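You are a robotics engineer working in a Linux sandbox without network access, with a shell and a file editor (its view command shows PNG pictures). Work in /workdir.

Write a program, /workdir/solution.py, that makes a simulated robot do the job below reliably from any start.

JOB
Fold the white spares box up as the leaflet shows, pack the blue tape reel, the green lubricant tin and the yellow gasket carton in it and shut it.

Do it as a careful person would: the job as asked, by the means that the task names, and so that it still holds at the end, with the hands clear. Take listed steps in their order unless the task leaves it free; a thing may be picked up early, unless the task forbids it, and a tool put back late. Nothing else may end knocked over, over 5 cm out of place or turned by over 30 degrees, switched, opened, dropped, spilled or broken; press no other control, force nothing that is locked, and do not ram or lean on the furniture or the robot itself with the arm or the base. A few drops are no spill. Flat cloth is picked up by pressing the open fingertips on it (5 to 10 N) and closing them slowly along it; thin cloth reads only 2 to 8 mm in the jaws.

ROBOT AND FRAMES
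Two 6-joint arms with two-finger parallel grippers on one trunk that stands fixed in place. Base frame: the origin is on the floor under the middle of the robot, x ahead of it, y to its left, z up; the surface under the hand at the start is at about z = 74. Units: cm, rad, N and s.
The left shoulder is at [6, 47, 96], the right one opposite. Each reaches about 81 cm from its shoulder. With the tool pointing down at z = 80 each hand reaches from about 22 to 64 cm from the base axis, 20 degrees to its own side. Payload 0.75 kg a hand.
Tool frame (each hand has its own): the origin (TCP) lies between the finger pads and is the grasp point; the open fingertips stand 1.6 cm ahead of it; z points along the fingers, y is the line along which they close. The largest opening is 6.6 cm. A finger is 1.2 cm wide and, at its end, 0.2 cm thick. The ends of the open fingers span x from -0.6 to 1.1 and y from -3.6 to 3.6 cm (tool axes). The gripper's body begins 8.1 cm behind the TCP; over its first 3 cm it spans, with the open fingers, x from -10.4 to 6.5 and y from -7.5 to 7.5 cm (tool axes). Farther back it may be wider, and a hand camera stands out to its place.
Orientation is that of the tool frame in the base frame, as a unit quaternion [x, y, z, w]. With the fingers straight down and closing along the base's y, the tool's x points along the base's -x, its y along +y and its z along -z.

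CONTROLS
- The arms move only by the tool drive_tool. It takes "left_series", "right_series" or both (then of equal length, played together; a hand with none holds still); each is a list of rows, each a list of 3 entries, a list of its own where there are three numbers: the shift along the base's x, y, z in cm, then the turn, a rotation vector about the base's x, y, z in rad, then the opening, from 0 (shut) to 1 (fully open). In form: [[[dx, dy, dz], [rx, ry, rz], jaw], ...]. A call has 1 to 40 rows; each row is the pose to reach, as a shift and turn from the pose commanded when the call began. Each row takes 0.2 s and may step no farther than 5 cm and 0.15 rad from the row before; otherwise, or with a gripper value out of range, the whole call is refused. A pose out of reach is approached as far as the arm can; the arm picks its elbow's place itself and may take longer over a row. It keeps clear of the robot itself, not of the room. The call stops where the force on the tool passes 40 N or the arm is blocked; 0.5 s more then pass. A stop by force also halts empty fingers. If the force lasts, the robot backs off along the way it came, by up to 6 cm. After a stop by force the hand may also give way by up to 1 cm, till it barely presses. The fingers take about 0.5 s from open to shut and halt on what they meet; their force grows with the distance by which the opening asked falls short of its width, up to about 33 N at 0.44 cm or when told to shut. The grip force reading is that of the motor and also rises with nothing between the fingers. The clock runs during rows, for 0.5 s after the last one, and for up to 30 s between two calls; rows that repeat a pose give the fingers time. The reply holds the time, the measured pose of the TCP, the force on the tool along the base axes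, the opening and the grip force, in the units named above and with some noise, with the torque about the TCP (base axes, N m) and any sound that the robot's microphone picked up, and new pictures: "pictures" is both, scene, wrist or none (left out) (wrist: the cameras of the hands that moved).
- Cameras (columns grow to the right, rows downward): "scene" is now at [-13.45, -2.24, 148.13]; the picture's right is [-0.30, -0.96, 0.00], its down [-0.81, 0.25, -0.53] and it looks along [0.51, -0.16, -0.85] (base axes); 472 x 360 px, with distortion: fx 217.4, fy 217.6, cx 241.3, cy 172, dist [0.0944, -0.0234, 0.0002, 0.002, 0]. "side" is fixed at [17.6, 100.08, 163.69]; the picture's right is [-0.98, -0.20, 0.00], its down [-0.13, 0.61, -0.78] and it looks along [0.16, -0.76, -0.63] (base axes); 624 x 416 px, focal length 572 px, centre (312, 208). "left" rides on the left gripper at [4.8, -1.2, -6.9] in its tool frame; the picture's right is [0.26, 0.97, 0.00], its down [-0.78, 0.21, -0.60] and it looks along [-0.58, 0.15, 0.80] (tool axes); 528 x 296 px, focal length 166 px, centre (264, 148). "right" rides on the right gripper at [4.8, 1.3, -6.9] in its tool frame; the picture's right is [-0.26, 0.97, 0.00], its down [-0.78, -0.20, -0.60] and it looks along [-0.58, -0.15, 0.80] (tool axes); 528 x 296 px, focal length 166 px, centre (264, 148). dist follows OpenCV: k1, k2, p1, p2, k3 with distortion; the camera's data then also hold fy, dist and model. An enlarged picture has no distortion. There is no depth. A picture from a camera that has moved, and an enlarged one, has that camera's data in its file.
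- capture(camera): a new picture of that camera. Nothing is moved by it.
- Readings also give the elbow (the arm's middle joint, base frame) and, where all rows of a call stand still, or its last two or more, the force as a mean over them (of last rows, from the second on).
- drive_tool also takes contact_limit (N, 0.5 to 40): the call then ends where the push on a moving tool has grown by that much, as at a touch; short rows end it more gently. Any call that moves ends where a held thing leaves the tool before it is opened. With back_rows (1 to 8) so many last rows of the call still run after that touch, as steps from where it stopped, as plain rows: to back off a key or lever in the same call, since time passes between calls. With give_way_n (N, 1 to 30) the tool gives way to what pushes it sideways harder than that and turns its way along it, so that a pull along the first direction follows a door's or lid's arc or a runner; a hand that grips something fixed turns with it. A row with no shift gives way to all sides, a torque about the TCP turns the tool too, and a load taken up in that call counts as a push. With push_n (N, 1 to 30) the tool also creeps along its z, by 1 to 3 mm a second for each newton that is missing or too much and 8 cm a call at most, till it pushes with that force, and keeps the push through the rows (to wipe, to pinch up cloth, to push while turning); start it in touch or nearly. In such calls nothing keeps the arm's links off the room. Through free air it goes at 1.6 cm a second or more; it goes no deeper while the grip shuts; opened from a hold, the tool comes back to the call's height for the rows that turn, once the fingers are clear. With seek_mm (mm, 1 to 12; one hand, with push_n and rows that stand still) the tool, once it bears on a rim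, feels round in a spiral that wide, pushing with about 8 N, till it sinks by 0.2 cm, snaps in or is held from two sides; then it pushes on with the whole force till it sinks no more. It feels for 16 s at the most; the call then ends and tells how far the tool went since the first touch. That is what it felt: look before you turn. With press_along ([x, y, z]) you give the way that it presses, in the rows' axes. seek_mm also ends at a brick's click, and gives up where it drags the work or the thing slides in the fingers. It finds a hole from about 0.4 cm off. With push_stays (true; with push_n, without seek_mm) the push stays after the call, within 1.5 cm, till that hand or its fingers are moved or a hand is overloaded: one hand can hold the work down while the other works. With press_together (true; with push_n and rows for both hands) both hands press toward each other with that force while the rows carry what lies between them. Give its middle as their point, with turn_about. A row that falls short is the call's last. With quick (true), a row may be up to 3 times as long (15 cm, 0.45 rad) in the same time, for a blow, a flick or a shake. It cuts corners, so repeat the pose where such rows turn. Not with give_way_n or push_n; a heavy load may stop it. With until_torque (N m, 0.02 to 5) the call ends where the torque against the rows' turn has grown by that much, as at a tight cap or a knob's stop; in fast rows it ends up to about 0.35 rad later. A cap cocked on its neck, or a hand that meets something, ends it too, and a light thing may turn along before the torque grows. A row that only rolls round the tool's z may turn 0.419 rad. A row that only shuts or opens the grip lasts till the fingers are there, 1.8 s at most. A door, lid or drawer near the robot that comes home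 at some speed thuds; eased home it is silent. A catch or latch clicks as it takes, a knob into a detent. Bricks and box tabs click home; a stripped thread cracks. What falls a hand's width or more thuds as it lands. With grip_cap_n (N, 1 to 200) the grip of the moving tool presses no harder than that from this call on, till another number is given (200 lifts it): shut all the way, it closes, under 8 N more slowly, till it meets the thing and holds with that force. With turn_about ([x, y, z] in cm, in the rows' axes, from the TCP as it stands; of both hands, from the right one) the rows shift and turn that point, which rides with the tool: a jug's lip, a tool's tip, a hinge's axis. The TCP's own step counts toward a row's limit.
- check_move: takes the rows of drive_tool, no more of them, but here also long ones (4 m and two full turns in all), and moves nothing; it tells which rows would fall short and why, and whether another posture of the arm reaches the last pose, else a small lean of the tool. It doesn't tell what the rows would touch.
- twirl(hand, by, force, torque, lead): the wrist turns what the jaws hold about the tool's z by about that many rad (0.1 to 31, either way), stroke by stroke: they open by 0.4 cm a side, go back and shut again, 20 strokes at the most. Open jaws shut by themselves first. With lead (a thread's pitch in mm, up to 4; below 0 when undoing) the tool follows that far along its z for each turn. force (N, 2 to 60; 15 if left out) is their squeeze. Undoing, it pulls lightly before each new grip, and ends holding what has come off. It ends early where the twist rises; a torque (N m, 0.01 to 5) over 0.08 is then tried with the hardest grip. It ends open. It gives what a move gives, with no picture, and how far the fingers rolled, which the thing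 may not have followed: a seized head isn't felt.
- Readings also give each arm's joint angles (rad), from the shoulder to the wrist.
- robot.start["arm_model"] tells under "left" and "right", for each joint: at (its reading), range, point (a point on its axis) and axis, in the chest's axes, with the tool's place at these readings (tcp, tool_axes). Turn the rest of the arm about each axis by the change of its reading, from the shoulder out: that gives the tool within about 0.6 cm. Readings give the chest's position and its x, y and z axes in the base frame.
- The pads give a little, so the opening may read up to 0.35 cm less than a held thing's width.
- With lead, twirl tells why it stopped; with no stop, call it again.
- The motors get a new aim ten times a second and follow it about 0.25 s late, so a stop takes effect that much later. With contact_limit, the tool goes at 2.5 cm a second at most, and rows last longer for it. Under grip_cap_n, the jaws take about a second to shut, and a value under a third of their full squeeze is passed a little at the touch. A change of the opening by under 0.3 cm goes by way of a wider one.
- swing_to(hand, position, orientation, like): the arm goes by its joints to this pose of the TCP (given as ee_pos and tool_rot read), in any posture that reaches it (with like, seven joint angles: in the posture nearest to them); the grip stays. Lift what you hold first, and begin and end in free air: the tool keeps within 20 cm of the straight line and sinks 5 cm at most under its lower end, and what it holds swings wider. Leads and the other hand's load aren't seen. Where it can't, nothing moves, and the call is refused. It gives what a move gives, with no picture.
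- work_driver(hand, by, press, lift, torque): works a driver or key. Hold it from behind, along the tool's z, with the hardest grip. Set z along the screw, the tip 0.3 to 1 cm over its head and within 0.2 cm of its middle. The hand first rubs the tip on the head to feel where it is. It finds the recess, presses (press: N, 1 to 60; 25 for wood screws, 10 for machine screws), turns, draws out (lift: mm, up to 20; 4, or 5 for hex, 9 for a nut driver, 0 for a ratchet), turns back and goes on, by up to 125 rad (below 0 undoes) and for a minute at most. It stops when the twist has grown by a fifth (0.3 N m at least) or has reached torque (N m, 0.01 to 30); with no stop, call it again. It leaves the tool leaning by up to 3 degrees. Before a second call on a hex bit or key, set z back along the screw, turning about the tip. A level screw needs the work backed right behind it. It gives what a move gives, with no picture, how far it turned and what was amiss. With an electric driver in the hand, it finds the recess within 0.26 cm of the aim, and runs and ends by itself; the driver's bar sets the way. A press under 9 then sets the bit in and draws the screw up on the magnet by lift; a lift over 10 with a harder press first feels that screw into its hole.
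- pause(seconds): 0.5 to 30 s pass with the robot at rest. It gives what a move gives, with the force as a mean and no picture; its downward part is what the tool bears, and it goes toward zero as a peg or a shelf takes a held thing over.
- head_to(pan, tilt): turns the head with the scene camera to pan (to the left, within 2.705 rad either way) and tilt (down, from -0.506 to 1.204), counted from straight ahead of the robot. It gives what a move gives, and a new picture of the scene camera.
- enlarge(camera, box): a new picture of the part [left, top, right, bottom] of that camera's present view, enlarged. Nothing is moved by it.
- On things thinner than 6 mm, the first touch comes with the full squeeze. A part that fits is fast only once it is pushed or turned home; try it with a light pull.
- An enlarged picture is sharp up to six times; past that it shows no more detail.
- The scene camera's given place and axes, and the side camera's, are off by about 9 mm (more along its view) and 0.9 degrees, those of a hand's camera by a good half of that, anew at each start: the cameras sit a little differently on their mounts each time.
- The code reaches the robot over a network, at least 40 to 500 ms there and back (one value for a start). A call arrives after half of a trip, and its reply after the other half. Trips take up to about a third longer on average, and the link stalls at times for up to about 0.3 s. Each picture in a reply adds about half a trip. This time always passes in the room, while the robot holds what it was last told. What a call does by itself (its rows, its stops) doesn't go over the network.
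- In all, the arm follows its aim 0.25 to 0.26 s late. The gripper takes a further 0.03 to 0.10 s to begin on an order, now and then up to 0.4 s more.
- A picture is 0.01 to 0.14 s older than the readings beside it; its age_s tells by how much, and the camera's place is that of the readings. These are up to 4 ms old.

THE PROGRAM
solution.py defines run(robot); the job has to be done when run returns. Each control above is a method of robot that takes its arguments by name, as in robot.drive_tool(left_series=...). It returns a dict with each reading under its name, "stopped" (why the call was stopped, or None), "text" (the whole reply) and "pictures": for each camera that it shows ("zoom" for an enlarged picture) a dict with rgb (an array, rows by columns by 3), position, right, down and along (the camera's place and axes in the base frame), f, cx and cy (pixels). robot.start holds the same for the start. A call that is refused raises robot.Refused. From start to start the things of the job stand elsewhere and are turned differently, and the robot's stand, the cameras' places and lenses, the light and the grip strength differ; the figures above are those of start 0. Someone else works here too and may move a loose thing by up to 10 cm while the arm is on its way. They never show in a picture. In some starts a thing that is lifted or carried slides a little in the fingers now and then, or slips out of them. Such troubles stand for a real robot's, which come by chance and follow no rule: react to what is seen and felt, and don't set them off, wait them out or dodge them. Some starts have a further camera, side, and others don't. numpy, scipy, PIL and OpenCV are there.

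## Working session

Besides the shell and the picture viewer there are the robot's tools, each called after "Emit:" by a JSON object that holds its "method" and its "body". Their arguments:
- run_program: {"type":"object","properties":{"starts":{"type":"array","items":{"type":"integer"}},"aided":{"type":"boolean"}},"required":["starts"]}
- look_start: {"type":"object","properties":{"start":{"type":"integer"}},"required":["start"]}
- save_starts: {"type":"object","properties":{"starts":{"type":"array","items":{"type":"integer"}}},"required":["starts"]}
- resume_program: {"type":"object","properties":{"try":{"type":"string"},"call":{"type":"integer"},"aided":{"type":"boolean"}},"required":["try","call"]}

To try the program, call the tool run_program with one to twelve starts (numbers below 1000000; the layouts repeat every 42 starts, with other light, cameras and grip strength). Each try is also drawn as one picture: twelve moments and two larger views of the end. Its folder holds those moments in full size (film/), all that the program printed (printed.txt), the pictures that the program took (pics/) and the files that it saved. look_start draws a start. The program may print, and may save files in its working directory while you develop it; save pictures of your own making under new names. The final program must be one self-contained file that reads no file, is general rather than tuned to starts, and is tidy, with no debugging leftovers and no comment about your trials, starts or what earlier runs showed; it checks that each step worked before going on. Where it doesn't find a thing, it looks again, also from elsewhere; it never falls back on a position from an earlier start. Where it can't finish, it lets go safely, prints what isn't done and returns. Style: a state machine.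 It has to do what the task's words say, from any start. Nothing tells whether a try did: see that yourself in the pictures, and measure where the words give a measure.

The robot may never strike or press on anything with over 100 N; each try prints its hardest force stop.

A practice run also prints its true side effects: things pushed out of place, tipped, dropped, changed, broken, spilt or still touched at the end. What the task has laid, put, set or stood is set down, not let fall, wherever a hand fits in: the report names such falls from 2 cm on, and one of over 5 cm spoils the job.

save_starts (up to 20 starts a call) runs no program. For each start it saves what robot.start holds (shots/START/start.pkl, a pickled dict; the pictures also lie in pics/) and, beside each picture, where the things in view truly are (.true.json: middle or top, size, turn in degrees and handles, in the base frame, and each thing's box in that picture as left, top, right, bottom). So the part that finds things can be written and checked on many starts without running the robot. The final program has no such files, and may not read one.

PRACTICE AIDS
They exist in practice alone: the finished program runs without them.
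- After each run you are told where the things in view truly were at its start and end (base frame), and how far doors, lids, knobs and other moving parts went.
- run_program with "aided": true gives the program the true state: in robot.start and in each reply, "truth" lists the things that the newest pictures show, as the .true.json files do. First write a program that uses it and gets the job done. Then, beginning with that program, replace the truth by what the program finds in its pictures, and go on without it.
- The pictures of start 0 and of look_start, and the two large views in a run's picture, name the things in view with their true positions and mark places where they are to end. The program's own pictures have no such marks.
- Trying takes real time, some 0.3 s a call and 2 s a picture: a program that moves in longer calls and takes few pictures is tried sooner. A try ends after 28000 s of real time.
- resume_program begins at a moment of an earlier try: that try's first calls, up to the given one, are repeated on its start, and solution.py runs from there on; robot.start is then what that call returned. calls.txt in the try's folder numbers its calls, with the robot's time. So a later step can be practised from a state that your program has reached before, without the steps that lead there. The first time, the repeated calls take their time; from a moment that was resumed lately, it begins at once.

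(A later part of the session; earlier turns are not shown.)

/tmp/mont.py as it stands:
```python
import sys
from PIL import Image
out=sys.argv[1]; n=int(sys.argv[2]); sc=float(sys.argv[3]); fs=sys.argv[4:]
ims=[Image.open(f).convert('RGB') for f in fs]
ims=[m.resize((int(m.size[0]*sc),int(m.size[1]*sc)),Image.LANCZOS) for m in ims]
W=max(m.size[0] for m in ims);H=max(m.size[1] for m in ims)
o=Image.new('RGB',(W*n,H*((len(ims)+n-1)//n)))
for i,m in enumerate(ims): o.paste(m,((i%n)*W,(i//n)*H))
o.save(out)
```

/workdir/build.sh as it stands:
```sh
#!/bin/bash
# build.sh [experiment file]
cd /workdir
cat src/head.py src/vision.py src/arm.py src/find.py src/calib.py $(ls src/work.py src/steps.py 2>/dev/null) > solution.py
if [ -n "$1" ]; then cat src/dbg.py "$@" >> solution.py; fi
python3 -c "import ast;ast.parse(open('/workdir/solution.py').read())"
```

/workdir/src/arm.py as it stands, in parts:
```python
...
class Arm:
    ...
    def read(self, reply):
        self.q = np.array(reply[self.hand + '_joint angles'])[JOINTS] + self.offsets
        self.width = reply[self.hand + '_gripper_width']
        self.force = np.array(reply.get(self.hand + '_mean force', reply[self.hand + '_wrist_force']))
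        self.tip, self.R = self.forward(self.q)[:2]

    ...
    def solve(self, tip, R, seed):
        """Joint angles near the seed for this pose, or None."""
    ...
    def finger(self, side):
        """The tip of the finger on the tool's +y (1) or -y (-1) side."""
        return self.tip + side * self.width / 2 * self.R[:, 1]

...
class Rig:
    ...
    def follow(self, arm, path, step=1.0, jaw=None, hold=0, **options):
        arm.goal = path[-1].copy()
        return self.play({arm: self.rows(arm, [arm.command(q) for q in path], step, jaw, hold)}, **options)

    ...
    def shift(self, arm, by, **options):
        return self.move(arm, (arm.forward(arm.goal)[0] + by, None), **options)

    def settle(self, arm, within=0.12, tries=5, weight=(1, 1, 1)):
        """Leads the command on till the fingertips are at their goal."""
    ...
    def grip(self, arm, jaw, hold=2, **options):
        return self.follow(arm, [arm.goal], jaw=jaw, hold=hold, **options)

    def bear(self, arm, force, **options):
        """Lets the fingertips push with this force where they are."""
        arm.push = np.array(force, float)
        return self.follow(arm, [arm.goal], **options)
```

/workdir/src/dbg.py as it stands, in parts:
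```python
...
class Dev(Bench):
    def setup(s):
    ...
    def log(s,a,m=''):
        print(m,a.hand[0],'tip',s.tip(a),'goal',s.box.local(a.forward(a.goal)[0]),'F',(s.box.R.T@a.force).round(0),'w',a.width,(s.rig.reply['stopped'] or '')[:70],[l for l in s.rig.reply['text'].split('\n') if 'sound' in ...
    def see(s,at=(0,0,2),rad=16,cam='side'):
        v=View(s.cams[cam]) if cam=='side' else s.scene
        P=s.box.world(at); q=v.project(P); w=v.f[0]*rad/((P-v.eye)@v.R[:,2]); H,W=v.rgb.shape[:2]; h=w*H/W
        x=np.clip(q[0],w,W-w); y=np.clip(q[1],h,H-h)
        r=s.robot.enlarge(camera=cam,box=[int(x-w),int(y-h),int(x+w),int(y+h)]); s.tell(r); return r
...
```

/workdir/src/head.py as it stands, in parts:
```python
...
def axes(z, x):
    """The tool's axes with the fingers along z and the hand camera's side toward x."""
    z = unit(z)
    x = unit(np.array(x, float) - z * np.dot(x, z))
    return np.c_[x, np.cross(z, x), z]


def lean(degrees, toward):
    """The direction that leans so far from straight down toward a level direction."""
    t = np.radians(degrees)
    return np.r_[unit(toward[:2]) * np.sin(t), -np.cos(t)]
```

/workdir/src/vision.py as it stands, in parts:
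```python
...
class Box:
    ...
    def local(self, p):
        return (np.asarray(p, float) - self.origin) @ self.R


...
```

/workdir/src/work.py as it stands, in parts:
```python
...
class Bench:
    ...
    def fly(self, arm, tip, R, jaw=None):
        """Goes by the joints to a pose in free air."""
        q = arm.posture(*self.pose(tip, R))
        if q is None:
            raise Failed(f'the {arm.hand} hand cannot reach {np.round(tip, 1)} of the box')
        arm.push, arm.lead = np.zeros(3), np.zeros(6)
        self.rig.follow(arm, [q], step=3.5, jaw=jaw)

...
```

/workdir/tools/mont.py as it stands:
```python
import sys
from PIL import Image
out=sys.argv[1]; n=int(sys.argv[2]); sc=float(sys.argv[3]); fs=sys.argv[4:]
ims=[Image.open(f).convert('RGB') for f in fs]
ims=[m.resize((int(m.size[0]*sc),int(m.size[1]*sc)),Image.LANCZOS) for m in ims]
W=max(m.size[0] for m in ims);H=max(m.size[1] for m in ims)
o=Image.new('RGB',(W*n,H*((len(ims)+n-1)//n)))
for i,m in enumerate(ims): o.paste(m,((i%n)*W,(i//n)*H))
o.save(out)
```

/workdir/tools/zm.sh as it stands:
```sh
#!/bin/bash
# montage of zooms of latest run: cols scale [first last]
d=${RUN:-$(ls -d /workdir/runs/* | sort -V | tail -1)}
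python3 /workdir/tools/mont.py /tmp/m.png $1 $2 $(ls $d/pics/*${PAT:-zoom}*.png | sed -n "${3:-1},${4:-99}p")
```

Emit:
{"method": "run_program", "body": {"starts": [31], "aided": true}}

```text
start 31: the program ran to its end; ended at 31 s after 28 calls; force stops 0; side effects: spares box is still touched; spares box left side is still touched; picture: runs/013_start31/film.png
truly, at the start (base frame, cm): white spares box middle [33.6, -0.5, 74.1], turned -74.0 degrees; blue tape reel middle [49.9, -18.2, 74.8], turned -95.0 degrees; white spares box inside top [33.7, -0.5, 74.3], turned -74.0 degrees; green lubricant tin middle [34.8, -20.5, 74.9], turned -124.0 degrees; yellow gasket carton middle [58.3, -18.8, 74.9], turned 120.0 degrees; black diffuser middle [36.1, -34.2, 75.2], turned -90.0 degrees; black diffuser middle [27.3, -34.2, 75.2], turned -90.0 degrees; black diffuser middle [44.9, -34.2, 75.2], turned -90.0 degrees; white spares box back wall middle [41.3, 1.8, 74.1], turned to -0.0 degrees (shut 90.0, open 0.0); white spares box left side middle [30.4, 10.3, 74.1], turned to 0.0 degrees (shut 90.0, open 0.0); white spares box left back ear middle [38.1, 12.6, 74.1], turned to 0.0 degrees (shut 90.0, open 0.0); cream impeller middle [36.1, -43.0, 75.0], turned -73.0 degrees; white spares box front wall middle [25.8, -2.8, 74.1], turned to -0.0 degrees (shut 90.0, open 0.0); white spares box left front ear middle [22.4, 8.0, 74.1], turned to -0.0 degrees (shut 90.0, open 0.0); white spares box wall top middle [23.4, -3.5, 74.1], turned to -0.0 degrees (shut 90.0, open 0.0); cream impeller middle [27.3, -43.0, 75.0], turned -90.0 degrees
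truly, at the end (base frame, cm): white spares box middle [33.8, -1.3, 74.1], turned -73.0 degrees; blue tape reel middle [49.9, -18.2, 74.8], turned -95.0 degrees; white spares box inside top [34.0, -1.3, 74.3], turned -73.0 degrees; green lubricant tin middle [34.8, -20.5, 74.9], turned -124.0 degrees; yellow gasket carton middle [58.3, -18.8, 74.9], turned 120.0 degrees; white spares box left side middle [30.4, 9.5, 74.2], turned to 0.2 degrees (shut 90.0, open 0.0); white spares box right side middle [37.2, -12.1, 74.2], turned to 0.2 degrees (shut 90.0, open 0.0); white spares box left back ear middle [38.1, 11.8, 74.2], turned to 0.1 degrees (shut 90.0, open 0.0); white spares box left front ear middle [22.5, 7.0, 74.2], turned to 0.0 degrees (shut 90.0, open 0.0); white spares box back wall middle [41.5, 1.1, 74.2], turned to 0.2 degrees (shut 90.0, open 0.0); white spares box front wall middle [26.1, -3.7, 74.2], turned to 0.0 degrees (shut 90.0, open 0.0); white spares box right back ear middle [44.8, -9.7, 74.2], turned to 0.1 degrees (shut 90.0, open 0.0); white spares box right front ear middle [29.3, -14.6, 74.2], turned to 0.1 degrees (shut 90.0, open 0.0); white spares box wall top middle [23.7, -4.5, 74.2], turned to -0.0 degrees (shut 90.0, open 0.0); white spares box inner wall middle [21.4, -5.2, 74.2], turned to -0.0 degrees (shut 90.0, open 0.0); white spares box left lid wing middle [45.9, 13.2, 74.2], turned to -0.0 degrees (shut 90.0, open 0.0)
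truly, parts that move: white spares box back wall turns from 90 (shut) to 0 (open) degrees: -0 at the start, -0 to 0.2 on the way, 0.2 at the end; white spares box left side turns from 90 (shut) to 0 (open) degrees: 0 at the start, 0 to 0.2 on the way, 0.2 at the end; white spares box left back ear turns from 90 (shut) to 0 (open) degrees: 0 at the start, 0 to 0.1 on the way, 0.1 at the end; white spares box front wall turns from 90 (shut) to 0 (open) degrees: -0 at the start, -0 to -0 on the way, 0 at the end; white spares box left front ear turns from 90 (shut) to 0 (open) degrees: -0 at the start, -0 to -0 on the way, 0 at the end; white spares box wall top turns from 90 (shut) to 0 (open) degrees: -0 at the start, -0 to -0 on the way, -0 at the end; white spares box right side turns from 90 (shut) to 0 (open) degrees: 0 at the start, 0 to 0.2 on the way, 0.2 at the end; white spares box right front ear turns from 90 (shut) to 0 (open) degrees: -0 at the start, -0 to 0.1 on the way, 0.1 at the end
box [33.97 -0.71 74.07] -74.4
 r tip [ 3.97 -0.04  0.95] goal [ 4. -0.  1.] F [ 4. -5.  2.] w 0.0  
 r tip [ 3.94 -0.    0.26] goal [ 4.  -0.   0.3] F [-6.  2. 22.] w 0.0  
[-3.28 -0.   -0.4 ]
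[-13.89   0.08   0.99] l tip [-10.61   0.07   1.38] goal [-10.62  -0.     1.4 ] F [-4. -2.  2.] w 6.6  
[-13.72   0.23   0.09] l tip [-10.45   0.22   0.51] goal [-10.64  -0.     0.4 ] F [ 1. -1.  1.] w 6.6  
[-13.72   0.21  -0.02] l tip [-10.45   0.23   0.36] goal [-10.03  -0.     0.4 ] F [-12.  -1.  10.] w 6.6  
[-12.72   0.04   0.01] l tip [-9.46  0.14  0.53] goal [-10.03  -0.     0.4 ] F [-20.   2.   8.] w 6.61  
   see ([33.7, -1.1, 74.1], -73.0, 0) {}
[-12.7   -0.03  -0.08] l tip [-9.44  0.09  0.44] goal [-10.03  -0.     0.4 ] F [-21.  -1.   4.] w 6.61  
   see ([33.7, -1.1, 74.1], -73.0, 0) {}
[-12.52  -0.09  -0.03] l tip [-9.26  0.03  0.5 ] goal [-10.03  -0.     0.4 ] F [-19.   1.   2.] w 6.61  
   see ([33.8, -1.2, 74.1], -73.0, 0) {}
[-12.52  -0.09  -0.03] l tip [-9.26  0.03  0.5 ] goal [-10.03  -0.     0.4 ] F [-18.   0.   1.] w 6.61  
   see ([33.8, -1.3, 74.1], -73.0, 0) {}
[-12.39  -0.04   0.01] l tip [-9.14  0.08  0.56] goal [-10.03  -0.     0.4 ] F [-18.   1.   0.] w 6.61  
   see ([33.8, -1.3, 74.1], -73.0, 0) {}
```

```bash
cd /workdir; cat > /tmp/e.py <<'EOF'
def run(robot):
    b=Dev(robot); b.setup(); rig=b.rig; L,Rr=b.left,b.right
    b.fly(Rr,[4,0,7],axes(lean(25,[-1,0]),[0,-1,0]),jaw=0); b.go(Rr,[4,0,1.0]); rig.settle(Rr); b.log(Rr)
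    b.go(Rr,[4,0,0.3]); b.bear(Rr,[0,0,-22]); b.log(Rr)
    R=axes(lean(7,[1,0]),[0,-1,0]); s=1 if R[0,1]<0 else -1
    def F(): return b.box.local(L.finger(s))
    def go(p,**k): b.go(L,np.array(p)-s*3.3*R[:,1],**k)
    def nudge(d,f):
        L.lead[:]=0; L.push=b.box.R@np.array(f,float)
        rig.follow(L,[L.solve(L.tip+b.box.R@np.array(d,float),L.R,L.q)],step=.5); b.log(L,F())
    b.fly(L,np.array([-13.9,0,7])-s*3.3*R[:,1],R,jaw=1); go([-13.9,0,1.0]); rig.settle(L); b.log(L,F())
    go([-13.9,0,0.0]); b.bear(L,[0,0,-2]); b.log(L,F())
    nudge([0,0,0],[0,0,-6])
    for i in range(3): nudge([0,0,0],[10,0,-1])
    b.see((-11,0,1),8)
    for i in range(10):
        p=F(); t=np.arctan2(max(p[2],0),-9.15-p[0])
        nudge(0.15*np.array([np.sin(t),0,np.cos(t)]),10*np.array([np.cos(t),0,-np.sin(t)])+4*np.array([np.sin(t),0,np.cos(t)])); b.see((-11,0,1),8)
EOF
./build.sh /tmp/e.py
```

```text
(no output)
```

Emit:
{"method": "run_program", "body": {"starts": [31], "aided": true}}

```text
start 31: the program ran to its end; ended at 40 s after 40 calls; force stops 0; side effects: spares box is still touched; spares box left side is still touched; picture: runs/014_start31/film.png
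truly, at the start (base frame, cm): white spares box middle [33.6, -0.5, 74.1], turned -74.0 degrees; blue tape reel middle [49.9, -18.2, 74.8], turned -95.0 degrees; white spares box inside top [33.7, -0.5, 74.3], turned -74.0 degrees; green lubricant tin middle [34.8, -20.5, 74.9], turned -124.0 degrees; yellow gasket carton middle [58.3, -18.8, 74.9], turned 120.0 degrees; black diffuser middle [36.1, -34.2, 75.2], turned -90.0 degrees; black diffuser middle [27.3, -34.2, 75.2], turned -90.0 degrees; black diffuser middle [44.9, -34.2, 75.2], turned -90.0 degrees; white spares box back wall middle [41.3, 1.8, 74.1], turned to -0.0 degrees (shut 90.0, open 0.0); white spares box left side middle [30.4, 10.3, 74.1], turned to 0.0 degrees (shut 90.0, open 0.0); white spares box left back ear middle [38.1, 12.6, 74.1], turned to 0.0 degrees (shut 90.0, open 0.0); cream impeller middle [36.1, -43.0, 75.0], turned -73.0 degrees; white spares box front wall middle [25.8, -2.8, 74.1], turned to -0.0 degrees (shut 90.0, open 0.0); white spares box left front ear middle [22.4, 8.0, 74.1], turned to -0.0 degrees (shut 90.0, open 0.0); white spares box wall top middle [23.4, -3.5, 74.1], turned to -0.0 degrees (shut 90.0, open 0.0); cream impeller middle [27.3, -43.0, 75.0], turned -90.0 degrees
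truly, at the end (base frame, cm): white spares box middle [33.7, -1.0, 74.1], turned -73.0 degrees; blue tape reel middle [49.9, -18.2, 74.8], turned -95.0 degrees; white spares box inside top [33.9, -0.9, 74.3], turned -73.0 degrees; green lubricant tin middle [34.8, -20.5, 74.9], turned -124.0 degrees; yellow gasket carton middle [58.3, -18.8, 74.9], turned 120.0 degrees; white spares box left side middle [30.3, 9.8, 74.2], turned to 0.5 degrees (shut 90.0, open 0.0); white spares box right side middle [37.1, -11.8, 74.1], turned to 0.1 degrees (shut 90.0, open 0.0); white spares box left back ear middle [38.0, 12.2, 74.2], turned to 0.1 degrees (shut 90.0, open 0.0); white spares box left front ear middle [22.4, 7.3, 74.2], turned to 0.0 degrees (shut 90.0, open 0.0); white spares box back wall middle [41.4, 1.4, 74.1], turned to 0.1 degrees (shut 90.0, open 0.0); white spares box front wall middle [26.0, -3.4, 74.2], turned to 0.0 degrees (shut 90.0, open 0.0); white spares box right back ear middle [44.7, -9.4, 74.1], turned to 0.1 degrees (shut 90.0, open 0.0); white spares box right front ear middle [29.2, -14.2, 74.2], turned to 0.0 degrees (shut 90.0, open 0.0); white spares box wall top middle [23.6, -4.1, 74.2], turned to -0.0 degrees (shut 90.0, open 0.0); white spares box inner wall middle [21.3, -4.9, 74.2], turned to -0.0 degrees (shut 90.0, open 0.0); white spares box lid middle [48.6, 3.7, 74.2], turned to -0.0 degrees (shut 90.0, open 0.0)
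truly, parts that move: white spares box back wall turns from 90 (shut) to 0 (open) degrees: -0 at the start, -0 to 0.1 on the way, 0.1 at the end; white spares box left side turns from 90 (shut) to 0 (open) degrees: 0 at the start, 0 to 0.5 on the way, 0.5 at the end; white spares box left back ear turns from 90 (shut) to 0 (open) degrees: 0 at the start, 0 to 0.1 on the way, 0.1 at the end; white spares box front wall turns from 90 (shut) to 0 (open) degrees: -0 at the start, -0 to -0 on the way, 0 at the end; white spares box left front ear turns from 90 (shut) to 0 (open) degrees: -0 at the start, -0 to -0 on the way, 0 at the end; white spares box wall top turns from 90 (shut) to 0 (open) degrees: -0 at the start, -0 to -0 on the way, -0 at the end; white spares box right side turns from 90 (shut) to 0 (open) degrees: 0 at the start, 0 to 0.1 on the way, 0.1 at the end; white spares box right front ear turns from 90 (shut) to 0 (open) degrees: -0 at the start, -0 to -0 on the way, 0 at the end
box [33.97 -0.71 74.07] -74.4
 r tip [ 3.95 -0.09  0.98] goal [ 4. -0.  1.] F [ 4. -5.  3.] w 0.0  
 r tip [ 4.04 -0.13  0.2 ] goal [ 4.  -0.   0.3] F [-5.  1. 23.] w 0.0  
[-13.91   0.07   1.01] l tip [-10.63   0.07   1.42] goal [-10.62  -0.     1.4 ] F [-4. -3.  1.] w 6.6  
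[-13.85   0.18  -0.04] l tip [-10.57   0.18   0.37] goal [-10.64  -0.     0.4 ] F [-0. -0.  2.] w 6.6  
[-14.32   0.18  -0.07] l tip [-11.08   0.16   0.33] goal [-10.57   0.18   0.37] F [7. 3. 0.] w 6.53  
[-13.33  -0.8   -0.05] l tip [-10.08  -0.78   0.5 ] goal [-11.08   0.16   0.33] F [ 1.  3. -2.] w 6.6  
[-13.19  -0.79   0.03] l tip [-9.95 -0.71  0.65] goal [-10.08  -0.78   0.5 ] F [-6.  5.  2.] w 6.6  
[-13.14  -0.85  -0.03] l tip [-9.91 -0.71  0.65] goal [-9.95 -0.71  0.65] F [-7.  5.  3.] w 6.6  
   see ([33.6, -0.6, 74.1], -73.0, 0) {}
[-13.12  -0.93  -0.06] l tip [-9.9  -0.7   0.65] goal [-9.91 -0.71  0.8 ] F [-8.  4. -2.] w 6.61  
   see ([33.6, -0.8, 74.1], -73.0, 0) {}
[-13.04  -0.97  -0.03] l tip [-9.84 -0.67  0.74] goal [-9.9 -0.7  0.8] F [-9.  5. -1.] w 6.61  
   see ([33.6, -0.8, 74.1], -73.0, 0) {}
[-12.99  -0.98  -0.01] l tip [-9.8  -0.64  0.82] goal [-9.84 -0.67  0.89] F [-8.  5. -2.] w 6.61  
   see ([33.6, -0.8, 74.1], -73.0, 0) {}
[-12.94  -0.99   0.01] l tip [-9.78 -0.59  0.9 ] goal [-9.81 -0.64  0.97] F [-8.  4. -1.] w 6.61  
   see ([33.6, -0.8, 74.1], -73.0, 0) {}
[-12.91  -1.     0.02] l tip [-9.77 -0.57  0.96] goal [-9.78 -0.59  1.05] F [-9.  5. -3.] w 6.61  
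   see ([33.7, -0.9, 74.1], -73.0, 0) {}
[-12.92  -1.02   0.03] l tip [-9.8  -0.55  1.02] goal [-9.77 -0.57  1.11] F [-8.  4. -3.] w 6.61  
   see ([33.7, -0.9, 74.1], -73.0, 0) {}
[-12.93  -1.05   0.05] l tip [-9.83 -0.53  1.1 ] goal [-9.8  -0.55  1.17] F [-8.  4. -2.] w 6.61  
   see ([33.7, -0.9, 74.1], -73.0, 0) {}
[-12.92  -0.99   0.02] l tip [-9.85 -0.43  1.12] goal [-9.83 -0.53  1.25] F [-8.  4. -3.] w 6.6  
   see ([33.7, -0.9, 74.1], -73.0, 0) {}
[-12.87  -1.05   0.01] l tip [-9.83 -0.46  1.16] goal [-9.85 -0.43  1.27] F [-7.  3. -3.] w 6.6  
   see ([33.7, -1.0, 74.1], -73.0, 0) {}
[-12.89  -1.06   0.02] l tip [-9.87 -0.47  1.21] goal [-9.83 -0.47  1.31] F [-7.  3. -4.] w 6.6  
   see ([33.7, -1.0, 74.1], -73.0, 0) {}
```

```bash
cd /workdir; cat > /tmp/e.py <<'EOF'
def run(robot):
    b=Dev(robot); b.setup(); rig=b.rig; L,Rr=b.left,b.right
    def Rt(d): return axes(lean(d,[1,0]),[0,-1,0])
    R=Rt(3); s=1 if R[0,1]<0 else -1
    def F(): return np.r_[b.box.local(L.finger(s)),b.box.local(L.finger(-s))]
    def mid(A,w,R): return np.array(A)+s*w/2*R[:,1]
    A=np.array([-7.4,0,0.28]); w=6.5
    b.fly(L,mid(A,w,R)+[0,0,7],R,jaw=w/6.6); b.go(L,mid(A,w,R)+[0,0,.8]); rig.settle(L); b.log(L,F())
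    b.go(L,mid(A,w,R)); b.bear(L,[0,0,-15]); b.log(L,F()); b.see((-11,0,1),8)
    w=5.8; rig.grip(L,w/6.6); b.log(L,F()); b.see((-11,0,1),8)
    A=b.box.local(L.finger(-s)); A[2]=.28
    for d in (0,-3,-6,-10,-15):
        R=Rt(d); w-=0.15; A[0]-=0.15
        b.go(L,mid(A,w,R),R=R,jaw=w/6.6,step=.3); b.log(L,F()); print(rig.reply['left_finger_force']); b.see((-11,0,1),8)
EOF
./build.sh /tmp/e.py
```

```text
(no output)
```

Emit:
{"method": "run_program", "body": {"starts": [31], "aided": true}}

```text
start 31: the program ran to its end; ended at 24 s after 21 calls; force stops 0; side effects: spares box is still touched; picture: runs/015_start31/film.png
truly, at the start (base frame, cm): white spares box middle [33.6, -0.5, 74.1], turned -74.0 degrees; blue tape reel middle [49.9, -18.2, 74.8], turned -95.0 degrees; white spares box inside top [33.7, -0.5, 74.3], turned -74.0 degrees; green lubricant tin middle [34.8, -20.5, 74.9], turned -124.0 degrees; yellow gasket carton middle [58.3, -18.8, 74.9], turned 120.0 degrees; black diffuser middle [36.1, -34.2, 75.2], turned -90.0 degrees; black diffuser middle [27.3, -34.2, 75.2], turned -90.0 degrees; black diffuser middle [44.9, -34.2, 75.2], turned -90.0 degrees; white spares box back wall middle [41.3, 1.8, 74.1], turned to -0.0 degrees (shut 90.0, open 0.0); white spares box left side middle [30.4, 10.3, 74.1], turned to 0.0 degrees (shut 90.0, open 0.0); white spares box left back ear middle [38.1, 12.6, 74.1], turned to 0.0 degrees (shut 90.0, open 0.0); cream impeller middle [36.1, -43.0, 75.0], turned -73.0 degrees; white spares box front wall middle [25.8, -2.8, 74.1], turned to -0.0 degrees (shut 90.0, open 0.0); white spares box left front ear middle [22.4, 8.0, 74.1], turned to -0.0 degrees (shut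 90.0, open 0.0); white spares box wall top middle [23.4, -3.5, 74.1], turned to -0.0 degrees (shut 90.0, open 0.0); cream impeller middle [27.3, -43.0, 75.0], turned -90.0 degrees
truly, at the end (base frame, cm): white spares box middle [33.4, 0.0, 74.1], turned -74.0 degrees; blue tape reel middle [49.9, -18.2, 74.8], turned -95.0 degrees; white spares box inside top [33.6, 0.1, 74.3], turned -74.0 degrees; green lubricant tin middle [34.8, -20.5, 74.9], turned -124.0 degrees; yellow gasket carton middle [58.3, -18.8, 74.9], turned 120.0 degrees; white spares box left side middle [30.3, 10.9, 74.2], turned to 0.1 degrees (shut 90.0, open 0.0); white spares box left back ear middle [38.0, 13.1, 74.2], turned to 0.2 degrees (shut 90.0, open 0.0); white spares box left front ear middle [22.3, 8.6, 74.2], turned to 0.0 degrees (shut 90.0, open 0.0); white spares box back wall middle [41.2, 2.3, 74.1], turned to 0.1 degrees (shut 90.0, open 0.0); white spares box front wall middle [25.7, -2.2, 74.2], turned to 0.0 degrees (shut 90.0, open 0.0); white spares box wall top middle [23.3, -2.9, 74.2], turned to -0.0 degrees (shut 90.0, open 0.0); white spares box left lid wing middle [45.9, 14.3, 74.2], turned to 0.1 degrees (shut 90.0, open 0.0); white spares box inner wall middle [20.9, -3.6, 74.2], turned to -0.0 degrees (shut 90.0, open 0.0); white spares box lid middle [48.5, 4.4, 74.2], turned to -0.1 degrees (shut 90.0, open 0.0); white spares box right side middle [36.6, -10.9, 74.2], turned to 0.0 degrees (shut 90.0, open 0.0); white spares box right back ear middle [44.3, -8.6, 74.2], turned to 0.0 degrees (shut 90.0, open 0.0)
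truly, parts that move: white spares box back wall turns from 90 (shut) to 0 (open) degrees: -0 at the start, -0 to 0.1 on the way, 0.1 at the end; white spares box left side turns from 90 (shut) to 0 (open) degrees: 0 at the start, 0 to 0.2 on the way, 0.1 at the end; white spares box left back ear turns from 90 (shut) to 0 (open) degrees: 0 at the start, 0 to 0.2 on the way, 0.2 at the end; white spares box front wall turns from 90 (shut) to 0 (open) degrees: -0 at the start, -0 to -0 on the way, 0 at the end; white spares box left front ear turns from 90 (shut) to 0 (open) degrees: -0 at the start, -0 to -0 on the way, 0 at the end; white spares box wall top turns from 90 (shut) to 0 (open) degrees: -0 at the start, -0 to -0 on the way, -0 at the end; white spares box left lid wing turns from 90 (shut) to 0 (open) degrees: 0 at the start, 0 to 0.1 on the way, 0.1 at the end; white spares box inner wall turns from 90 (shut) to 0 (open) degrees: -0 at the start, -0 to -0 on the way, -0 at the end
box [33.97 -0.71 74.07] -74.4
[-13.97  -0.03   0.72  -7.38  -0.04   1.1 ] l tip [-10.68  -0.04   0.91] goal [-10.65  -0.     0.91] F [-5. -2.  1.] w 6.6  
[-14.02   0.05  -0.03  -7.48   0.02   0.29] l tip [-10.75   0.04   0.13] goal [-10.65  -0.     0.11] F [-1. -2. 18.] w 6.55  
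   see ([33.6, -0.5, 74.1], -74.0, 0) {}
[-13.82   0.03  -0.01  -7.84  -0.01   0.26] l tip [-10.83   0.01   0.13] goal [-10.65  -0.     0.11] F [-2. -2. 20.] w 5.99  
   see ([33.5, -0.3, 74.1], -74.0, 0) {}
[-13.62   0.08   0.17  -7.89   0.05   0.24] l tip [-10.75   0.07   0.2 ] goal [-10.81  -0.01   0.28] F [-1. -1. 13.] w 5.73  
1.0
   see ([33.5, -0.3, 74.1], -74.0, 0) {}
[-13.44   0.08   0.48  -7.95   0.06   0.27] l tip [-10.7    0.07   0.37] goal [-10.89  -0.01   0.42] F [-2. -3. 14.] w 5.49  
0.1
   see ([33.5, -0.2, 74.1], -74.0, 0) {}
[-13.39   0.04   0.71  -8.02   0.02   0.26] l tip [-10.71   0.03   0.49] goal [-10.95  -0.01   0.56] F [-2. -2. 15.] w 5.39  
0.0
   see ([33.5, -0.1, 74.1], -74.0, 0) {}
[-13.24   0.02   0.99  -8.19   0.02   0.2 ] l tip [-10.71   0.02   0.59] goal [-11.    -0.01   0.73] F [-3. -1. 16.] w 5.11  
0.1
   see ([33.5, 0.0, 74.1], -74.0, 0) {}
[-13.04   0.1    1.4   -8.17   0.11   0.29] l tip [-10.6    0.1    0.84] goal [-11.03  -0.01   0.93] F [-2. -2. 16.] w 4.99  
0.0
   see ([33.4, 0.0, 74.1], -74.0, 0) {}
```

```bash
cd /workdir; python3 - <<'EOF'
s=open('/tmp/e.py').read()
s=s.replace("w=5.8; rig.grip(L,w/6.6); b.log(L,F()); b.see((-11,0,1),8)","""for w in (5.9,5.5,5.1): rig.grip(L,w/6.6); b.log(L,F()); print(rig.reply['left_finger_force'])
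    b.see((-11,0,1),8)""").replace("w-=0.15; A[0]-=0.15","w-=0.32; A[0]-=0.1").replace("(0,-3,-6,-10,-15)","(-1,-6,-12,-20,-28)")
open('/tmp/e.py','w').write(s)
EOF
./build.sh /tmp/e.py
```

```text
(no output)
```

Emit:
{"method": "run_program", "body": {"starts": [31], "aided": true}}

```text
start 31: the program ran to its end; ended at 33 s after 25 calls; force stops 0; side effects: spares box is still touched; spares box left side is still touched; picture: runs/016_start31/film.png
truly, at the start (base frame, cm): white spares box middle [33.6, -0.5, 74.1], turned -74.0 degrees; blue tape reel middle [49.9, -18.2, 74.8], turned -95.0 degrees; white spares box inside top [33.7, -0.5, 74.3], turned -74.0 degrees; green lubricant tin middle [34.8, -20.5, 74.9], turned -124.0 degrees; yellow gasket carton middle [58.3, -18.8, 74.9], turned 120.0 degrees; black diffuser middle [36.1, -34.2, 75.2], turned -90.0 degrees; black diffuser middle [27.3, -34.2, 75.2], turned -90.0 degrees; black diffuser middle [44.9, -34.2, 75.2], turned -90.0 degrees; white spares box back wall middle [41.3, 1.8, 74.1], turned to -0.0 degrees (shut 90.0, open 0.0); white spares box left side middle [30.4, 10.3, 74.1], turned to 0.0 degrees (shut 90.0, open 0.0); white spares box left back ear middle [38.1, 12.6, 74.1], turned to 0.0 degrees (shut 90.0, open 0.0); cream impeller middle [36.1, -43.0, 75.0], turned -73.0 degrees; white spares box front wall middle [25.8, -2.8, 74.1], turned to -0.0 degrees (shut 90.0, open 0.0); white spares box left front ear middle [22.4, 8.0, 74.1], turned to -0.0 degrees (shut 90.0, open 0.0); white spares box wall top middle [23.4, -3.5, 74.1], turned to -0.0 degrees (shut 90.0, open 0.0); cream impeller middle [27.3, -43.0, 75.0], turned -90.0 degrees
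truly, at the end (base frame, cm): white spares box middle [33.9, -0.9, 74.2], turned -74.0 degrees; blue tape reel middle [49.9, -18.2, 74.8], turned -95.0 degrees; white spares box inside top [34.1, -0.9, 74.3], turned -74.0 degrees; green lubricant tin middle [34.8, -20.5, 74.9], turned -124.0 degrees; yellow gasket carton middle [58.3, -18.8, 74.9], turned 120.0 degrees; white spares box left side middle [30.7, 9.9, 74.3], turned to 4.2 degrees (shut 90.0, open 0.0); white spares box left back ear middle [38.4, 12.1, 74.3], turned to 0.1 degrees (shut 90.0, open 0.0); white spares box left front ear middle [22.7, 7.5, 74.3], turned to 0.0 degrees (shut 90.0, open 0.0); white spares box back wall middle [41.6, 1.3, 74.2], turned to 0.6 degrees (shut 90.0, open 0.0); white spares box front wall middle [26.1, -3.2, 74.2], turned to 1.2 degrees (shut 90.0, open 0.0); white spares box wall top middle [23.8, -3.9, 74.3], turned to -0.0 degrees (shut 90.0, open 0.0); white spares box left lid wing middle [46.2, 13.4, 74.2], turned to 0.3 degrees (shut 90.0, open 0.0); white spares box inner wall middle [21.4, -4.6, 74.3], turned to -0.0 degrees (shut 90.0, open 0.0); white spares box lid middle [48.9, 3.5, 74.2], turned to -0.0 degrees (shut 90.0, open 0.0); white spares box right side middle [37.1, -11.8, 74.2], turned to 0.1 degrees (shut 90.0, open 0.0); white spares box right back ear middle [44.8, -9.5, 74.2], turned to 0.0 degrees (shut 90.0, open 0.0)
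truly, parts that move: white spares box back wall turns from 90 (shut) to 0 (open) degrees: -0 at the start, -0 to 0.6 on the way, 0.6 at the end; white spares box left side turns from 90 (shut) to 0 (open) degrees: 0 at the start, 0 to 25.1 on the way, 4.2 at the end; white spares box left back ear turns from 90 (shut) to 0 (open) degrees: 0 at the start, 0 to 0.1 on the way, 0.1 at the end; white spares box front wall turns from 90 (shut) to 0 (open) degrees: -0 at the start, -0 to 1.2 on the way, 1.2 at the end; white spares box left front ear turns from 90 (shut) to 0 (open) degrees: -0 at the start, -0 to -0 on the way, 0 at the end; white spares box wall top turns from 90 (shut) to 0 (open) degrees: -0 at the start, -0 to -0 on the way, -0 at the end; white spares box left lid wing turns from 90 (shut) to 0 (open) degrees: 0 at the start, 0 to 0.3 on the way, 0.3 at the end; white spares box inner wall turns from 90 (shut) to 0 (open) degrees: -0 at the start, -0 to -0 on the way, -0 at the end
box [33.97 -0.71 74.07] -74.4
[-13.96   0.06   0.75  -7.37   0.06   1.11] l tip [-10.67   0.06   0.93] goal [-10.65  -0.     0.91] F [-3. -2.  2.] w 6.6  
[-13.81   0.13  -0.    -7.28   0.09   0.38] l tip [-10.55   0.11   0.19] goal [-10.65  -0.     0.11] F [ 1. -1. 16.] w 6.55  
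   see ([33.6, -0.5, 74.1], -74.0, 0) {}
[-13.81   0.15  -0.03  -7.88   0.11   0.26] l tip [-10.85   0.13   0.11] goal [-10.65  -0.     0.11] F [-0. -1. 19.] w 5.94  
1.3
[-13.68   0.13  -0.    -8.01   0.1    0.27] l tip [-10.84   0.12   0.13] goal [-10.65  -0.     0.11] F [-2. -1. 17.] w 5.68  
5.2
[-13.52   0.18  -0.    -8.1    0.14   0.27] l tip [-10.81   0.16   0.13] goal [-10.65  -0.     0.11] F [-2. -2. 18.] w 5.43  
6.7
   see ([33.5, -0.2, 74.1], -74.0, 0) {}
[-13.52   0.18   0.36  -8.13   0.15   0.29] l tip [-10.82   0.17   0.33] goal [-10.59   0.14   0.32] F [-7. -3. 19.] w 5.39  
13.1
   see ([33.5, -0.3, 74.1], -74.0, 0) {'sideL': 5}
[-13.41   0.18   0.81  -8.32   0.15   0.28] l tip [-10.86   0.16   0.55] goal [-10.52   0.14   0.51] F [-11.  -4.  22.] w 5.12  
13.2
   see ([33.5, -0.3, 74.1], -74.0, 0) {'sideL': 11}
[-13.11   0.2    1.26  -8.36   0.2    0.27] l tip [-10.73   0.2    0.76] goal [-10.43   0.14   0.71] F [-12.  -5.  23.] w 4.85  
17.2
   see ([33.6, -0.5, 74.1], -74.0, 0) {'sideL': 17}
[-12.66   0.29   1.81  -8.39   0.3    0.31] l tip [-10.53   0.3    1.06] goal [-10.3    0.14   0.93] F [-15.  -4.  27.] w 4.53  
16.1
   see ([33.8, -0.7, 74.1], -74.0, 0) {'sideL': 25}
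[-11.53   0.26   1.76  -8.69   0.27   0.36] l tip [-10.11   0.27   1.06] goal [-10.15   0.14   1.1 ] F [-12.  -3.  24.] w 3.17  
0.0
   see ([33.9, -0.9, 74.2], -74.0, 0) {'sideL': 4, 'front': 1}
```

```bash
cd /workdir; cat > /tmp/e.py <<'EOF'
def run(robot):
    b=Dev(robot); b.setup(); rig=b.rig; L,Rr=b.left,b.right
    def Rt(d): return axes(lean(d,[1,0]),[0,-1,0])
    R=Rt(3); s=1 if R[0,1]<0 else -1
    def F(): return np.r_[b.box.local(L.finger(s)),b.box.local(L.finger(-s))]
    def mid(A,w,R): return np.array(A)+s*w/2*R[:,1]
    A=np.array([-7.4,0,0.28]); w=6.5
    b.fly(L,mid(A,w,R)+[0,0,7],R,jaw=w/6.6); b.go(L,mid(A,w,R)+[0,0,.8]); rig.settle(L); b.log(L,F())
    b.go(L,mid(A,w,R)); b.bear(L,[0,0,-15]); b.log(L,F())
    w=5.1; rig.grip(L,w/6.6); b.log(L,F()); print(rig.reply['left_finger_force'])
    A=b.box.local(L.finger(-s)); A[2]=.28
    rows=[]
    for d,w in ((-1,4.85),(-6,4.6),(-12,4.3),(-16,3.9),(-18,3.4),(-18,2.8)):
        R=Rt(d); A[0]-=0.12
        b.go(L,mid(A,w+.3,R),R=R,jaw=w/6.6,step=.6); b.log(L,F()); print(rig.reply['left_finger_force'])
    b.see((-11,0,1),8)
    rig.grip(L,1); b.see((-11,0,1),8); robot.pause(seconds=5); b.see((-11,0,1),8)
    b.bear(L,[0,0,0]); rig.shift(L,[0,0,7],step=2)
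    b.see((-11,0,1),8)
    b.fly(Rr,[-2,0,7],axes(lean(35,[-1,0]),[0,-1,0]),jaw=0); b.go(Rr,[-2,0,1.0]); rig.settle(Rr); b.log(Rr)
    b.go(Rr,[-2,0,0.3]); b.bear(Rr,[0,0,-18]); b.log(Rr)
    b.fly(L,[-15,0,7],Rt(45),jaw=0); b.go(L,[-15,0,.35]); rig.settle(L); b.log(L)
    b.go(L,[-11.5,0,.35]); b.log(L);b.see((-11,0,1),8)
    def P(th,r=3.3):
        t=np.radians(th); return [-9.15-r*np.cos(t)-.3*np.sin(t),0,.14+r*np.sin(t)-.3*np.cos(t)]
    for th in (60,90,120,150):
        b.go(L,*[P(t) for t in np.linspace(20 if th==60 else th-50,th,5)]); b.log(L); b.see((-11,0,1),8)
        b.go(L,*[P(t) for t in np.linspace(th,th-60 if th>60 else 10,5)]); b.log(L); b.see((-11,0,1),8)
    robot.pause(seconds=20); b.see((-11,0,1),8)
EOF
./build.sh /tmp/e.py
```

```text
(no output)
```

Emit:
{"method": "run_program", "body": {"starts": [31], "aided": true}}

```text
start 31: the program ran to its end; ended at 101 s after 56 calls; force stops 2, the hardest at 59 N; side effects: spares box is still touched; picture: runs/017_start31/film.png
truly, at the start (base frame, cm): white spares box middle [33.6, -0.5, 74.1], turned -74.0 degrees; blue tape reel middle [49.9, -18.2, 74.8], turned -95.0 degrees; white spares box inside top [33.7, -0.5, 74.3], turned -74.0 degrees; green lubricant tin middle [34.8, -20.5, 74.9], turned -124.0 degrees; yellow gasket carton middle [58.3, -18.8, 74.9], turned 120.0 degrees; black diffuser middle [36.1, -34.2, 75.2], turned -90.0 degrees; black diffuser middle [27.3, -34.2, 75.2], turned -90.0 degrees; black diffuser middle [44.9, -34.2, 75.2], turned -90.0 degrees; white spares box back wall middle [41.3, 1.8, 74.1], turned to -0.0 degrees (shut 90.0, open 0.0); white spares box left side middle [30.4, 10.3, 74.1], turned to 0.0 degrees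 (shut 90.0, open 0.0); white spares box left back ear middle [38.1, 12.6, 74.1], turned to 0.0 degrees (shut 90.0, open 0.0); cream impeller middle [36.1, -43.0, 75.0], turned -73.0 degrees; white spares box front wall middle [25.8, -2.8, 74.1], turned to -0.0 degrees (shut 90.0, open 0.0); white spares box left front ear middle [22.4, 8.0, 74.1], turned to -0.0 degrees (shut 90.0, open 0.0); white spares box wall top middle [23.4, -3.5, 74.1], turned to -0.0 degrees (shut 90.0, open 0.0); cream impeller middle [27.3, -43.0, 75.0], turned -90.0 degrees
truly, at the end (base frame, cm): white spares box middle [33.9, -1.7, 74.1], turned -73.0 degrees; blue tape reel middle [49.9, -18.2, 74.8], turned -95.0 degrees; white spares box inside top [34.1, -1.7, 74.3], turned -73.0 degrees; green lubricant tin middle [34.8, -20.5, 74.9], turned -124.0 degrees; yellow gasket carton middle [58.3, -18.8, 74.9], turned 120.0 degrees; white spares box left side middle [30.7, 9.1, 74.1], turned to 0.0 degrees (shut 90.0, open 0.0); white spares box back wall middle [41.7, 0.6, 74.2], turned to 0.0 degrees (shut 90.0, open 0.0); white spares box left back ear middle [38.4, 11.4, 74.2], turned to 0.3 degrees (shut 90.0, open 0.0); white spares box front wall middle [26.2, -4.0, 74.2], turned to 0.1 degrees (shut 90.0, open 0.0); white spares box left front ear middle [22.7, 6.7, 74.2], turned to 0.2 degrees (shut 90.0, open 0.0); white spares box wall top middle [23.8, -4.7, 74.2], turned to 0.0 degrees (shut 90.0, open 0.0); white spares box right side middle [37.2, -12.6, 74.2], turned to 0.0 degrees (shut 90.0, open 0.0); white spares box inner wall middle [21.5, -5.4, 74.2], turned to -0.0 degrees (shut 90.0, open 0.0); white spares box right back ear middle [44.8, -10.2, 74.2],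 turned to 0.3 degrees (shut 90.0, open 0.0); white spares box right front ear middle [29.2, -14.9, 74.2], turned to 0.1 degrees (shut 90.0, open 0.0); white spares box lid middle [48.9, 2.8, 74.2], turned to -0.0 degrees (shut 90.0, open 0.0)
truly, parts that move: white spares box back wall turns from 90 (shut) to 0 (open) degrees: -0 at the start, -0 to 0.1 on the way, 0 at the end; white spares box left side turns from 90 (shut) to 0 (open) degrees: 0 at the start, -0.2 to 10.4 on the way, 0 at the end; white spares box left back ear turns from 90 (shut) to 0 (open) degrees: 0 at the start, 0 to 0.3 on the way, 0.3 at the end; white spares box front wall turns from 90 (shut) to 0 (open) degrees: -0 at the start, -0 to 0.3 on the way, 0.1 at the end; white spares box left front ear turns from 90 (shut) to 0 (open) degrees: -0 at the start, -0 to 0.3 on the way, 0.2 at the end; white spares box wall top turns from 90 (shut) to 0 (open) degrees: -0 at the start, -0 to -0 on the way, 0 at the end; white spares box left lid wing turns from 90 (shut) to 0 (open) degrees: 0 at the start, 0 to 0 on the way, 0 at the end; white spares box inner wall turns from 90 (shut) to 0 (open) degrees: -0 at the start, -0 to -0 on the way, -0 at the end
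5   0.08] goal [-10.65  -0.     0.11] F [-2. -2. 18.] w 5.51  
9.6
[-13.64   0.15   0.3   -8.46   0.12   0.22] l tip [-11.05   0.14   0.26] goal [-10.87   0.13   0.33] F [-4. -3. 17.] w 5.18  
9.5
[-13.55   0.15   0.74  -8.4    0.13   0.24] l tip [-10.97   0.14   0.49] goal [-10.85   0.13   0.54] F [-5. -3. 18.] w 5.18  
12.8
[-13.23   0.13   0.74  -9.09   0.12   0.29] l tip [-11.16   0.12   0.51] goal [-11.16   0.12   0.51] F [-3. -1.  0.] w 4.16 stopped in row 2 (left hand): the force on the tool passed its limit a 
0.1
[-12.54   0.43   1.66  -8.8    0.44   0.65] l tip [-10.67   0.44   1.16] goal [-10.67   0.13   0.86] F [-6. -2.  1.] w 3.88  
0.1
[-12.25   0.39   1.64  -9.03   0.39   0.64] l tip [-10.64   0.39   1.14] goal [-10.55   0.12   0.86] F [-7. -2.  0.] w 3.37  
0.1
[-11.7    0.42   1.49  -9.06   0.42   0.67] l tip [-10.38   0.42   1.08] goal [-10.37   0.13   0.76] F [-6. -2.  2.] w 2.76  
0.0
   see ([33.6, -0.7, 74.2], -74.0, 0) {}
   see ([33.9, -1.2, 74.1], -73.0, 0) {}
   see ([33.9, -1.3, 74.1], -73.0, 0) {}
   see ([33.9, -1.3, 74.1], -73.0, 0) {}
 r tip [-1.7   0.02  1.  ] goal [-2. -0.  1.] F [ 8. -6. 39.] w 0.01  
 r tip [-0.8  -0.05  0.36] goal [-2.  -0.   0.3] F [-6.  5. 16.] w 0.01  
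 l tip [-17.11  -0.2    0.23] goal [-17.11  -0.2    0.23] F [-1. -2.  2.] w 0.0 stopped in row 8 (left hand): the force on the tool passed its limit a 
 l tip [-12.06   0.26   0.21] goal [-11.5   -0.     0.35] F [-7. -3.  5.] w 0.0  
   see ([33.9, -1.7, 74.1], -73.0, 0) {}
 l tip [-12.     0.12   1.63] goal [-11.06   0.     2.85] F [-1. -0. -4.] w 0.0  
   see ([33.9, -1.7, 74.1], -73.0, 0) {}
 l tip [-12.33   0.15   0.42] goal [-12.46   0.01   0.42] F [1. 0. 2.] w 0.0  
   see ([33.9, -1.7, 74.1], -73.0, 0) {}
 l tip [-10.3    0.13   2.44] goal [-9.45 -0.    3.44] F [-1. -0. -2.] w 0.0  
   see ([33.9, -1.7, 74.1], -73.0, 0) {}
 l tip [-12.     0.03   1.62] goal [-12.16   0.     1.53] F [1. 0. 3.] w 0.0  
   see ([33.9, -1.7, 74.1], -73.0, 0) {}
 l tip [-8.26  0.3   2.92] goal [-7.76 -0.01  3.14] F [-3. -1.  2.] w 0.0  
   see ([33.9, -1.7, 74.1], -73.0, 0) {}
 l tip [-11.17  -0.12   2.07] goal [-11.06   0.     2.85] F [ 3.  2. -3.] w 0.0  
   see ([33.9, -1.7, 74.1], -73.0, 0) {}
 l tip [-6.98  0.3   1.73] goal [-6.45 -0.    2.04] F [-3. -2.  2.] w 0.0  
   see ([33.9, -1.7, 74.1], -73.0, 0) {}
 l tip [-9.58 -0.1   2.41] goal [-9.45 -0.    3.45] F [ 5.  2. -4.] w 0.0  
   see ([33.9, -1.7, 74.1], -73.0, 0) {}
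   see ([33.9, -1.7, 74.1], -73.0, 0) {}
```

```bash
cd /workdir; head -12 runs/017_start31/printed.txt; head -20 runs/017_start31/calls.txt; RUN=runs/016_start31 tools/zm.sh 3 0.8
```

```text
box [33.97 -0.71 74.07] -74.4
[-13.96   0.13   0.71  -7.37   0.12   1.06] l tip [-10.67   0.12   0.89] goal [-10.65  -0.     0.91] F [-5. -3.  1.] w 6.6  
[-14.     0.13  -0.03  -7.45   0.08   0.3 ] l tip [-10.73   0.11   0.14] goal [-10.65  -0.     0.11] F [ 3.  1. 17.] w 6.56  
[-13.68   0.17  -0.04  -8.17   0.13   0.21] l tip [-10.92   0.15   0.08] goal [-10.65  -0.     0.11] F [-2. -2. 18.] w 5.51  
9.6
[-13.64   0.15   0.3   -8.46   0.12   0.22] l tip [-11.05   0.14   0.26] goal [-10.87   0.13   0.33] F [-4. -3. 17.] w 5.18  
9.5
[-13.55   0.15   0.74  -8.4    0.13   0.24] l tip [-10.97   0.14   0.49] goal [-10.85   0.13   0.54] F [-5. -3. 18.] w 5.18  
12.8
[-13.23   0.13   0.74  -9.09   0.12   0.29] l tip [-11.16   0.12   0.51] goal [-11.16   0.12   0.51] F [-3. -1.  0.] w 4.16 stopped in row 2 (left hand): the force on the tool passed its limit a 
0.1
[-12.54   0.43   1.66  -8.8    0.44   0.65] l tip [-10.67   0.44   1.16] goal [-10.67   0.13   0.86] F [-6. -2.  1.] w 3.88  
1 1.8 s head_to
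2 4.4 s drive_tool
3 6.7 s drive_tool
4 7.6 s drive_tool
5 8.5 s drive_tool
6 9.3 s drive_tool
7 10.2 s drive_tool
8 11.1 s drive_tool
9 11.9 s drive_tool
10 13.0 s drive_tool
11 19.1 s drive_tool
12 20.4 s drive_tool
13 21.8 s drive_tool
14 22.9 s drive_tool
15 25.1 s drive_tool
16 26.3 s drive_tool
17 27.2 s drive_tool
18 27.4 s enlarge
19 29.8 s drive_tool
20 29.9 s enlarge
```

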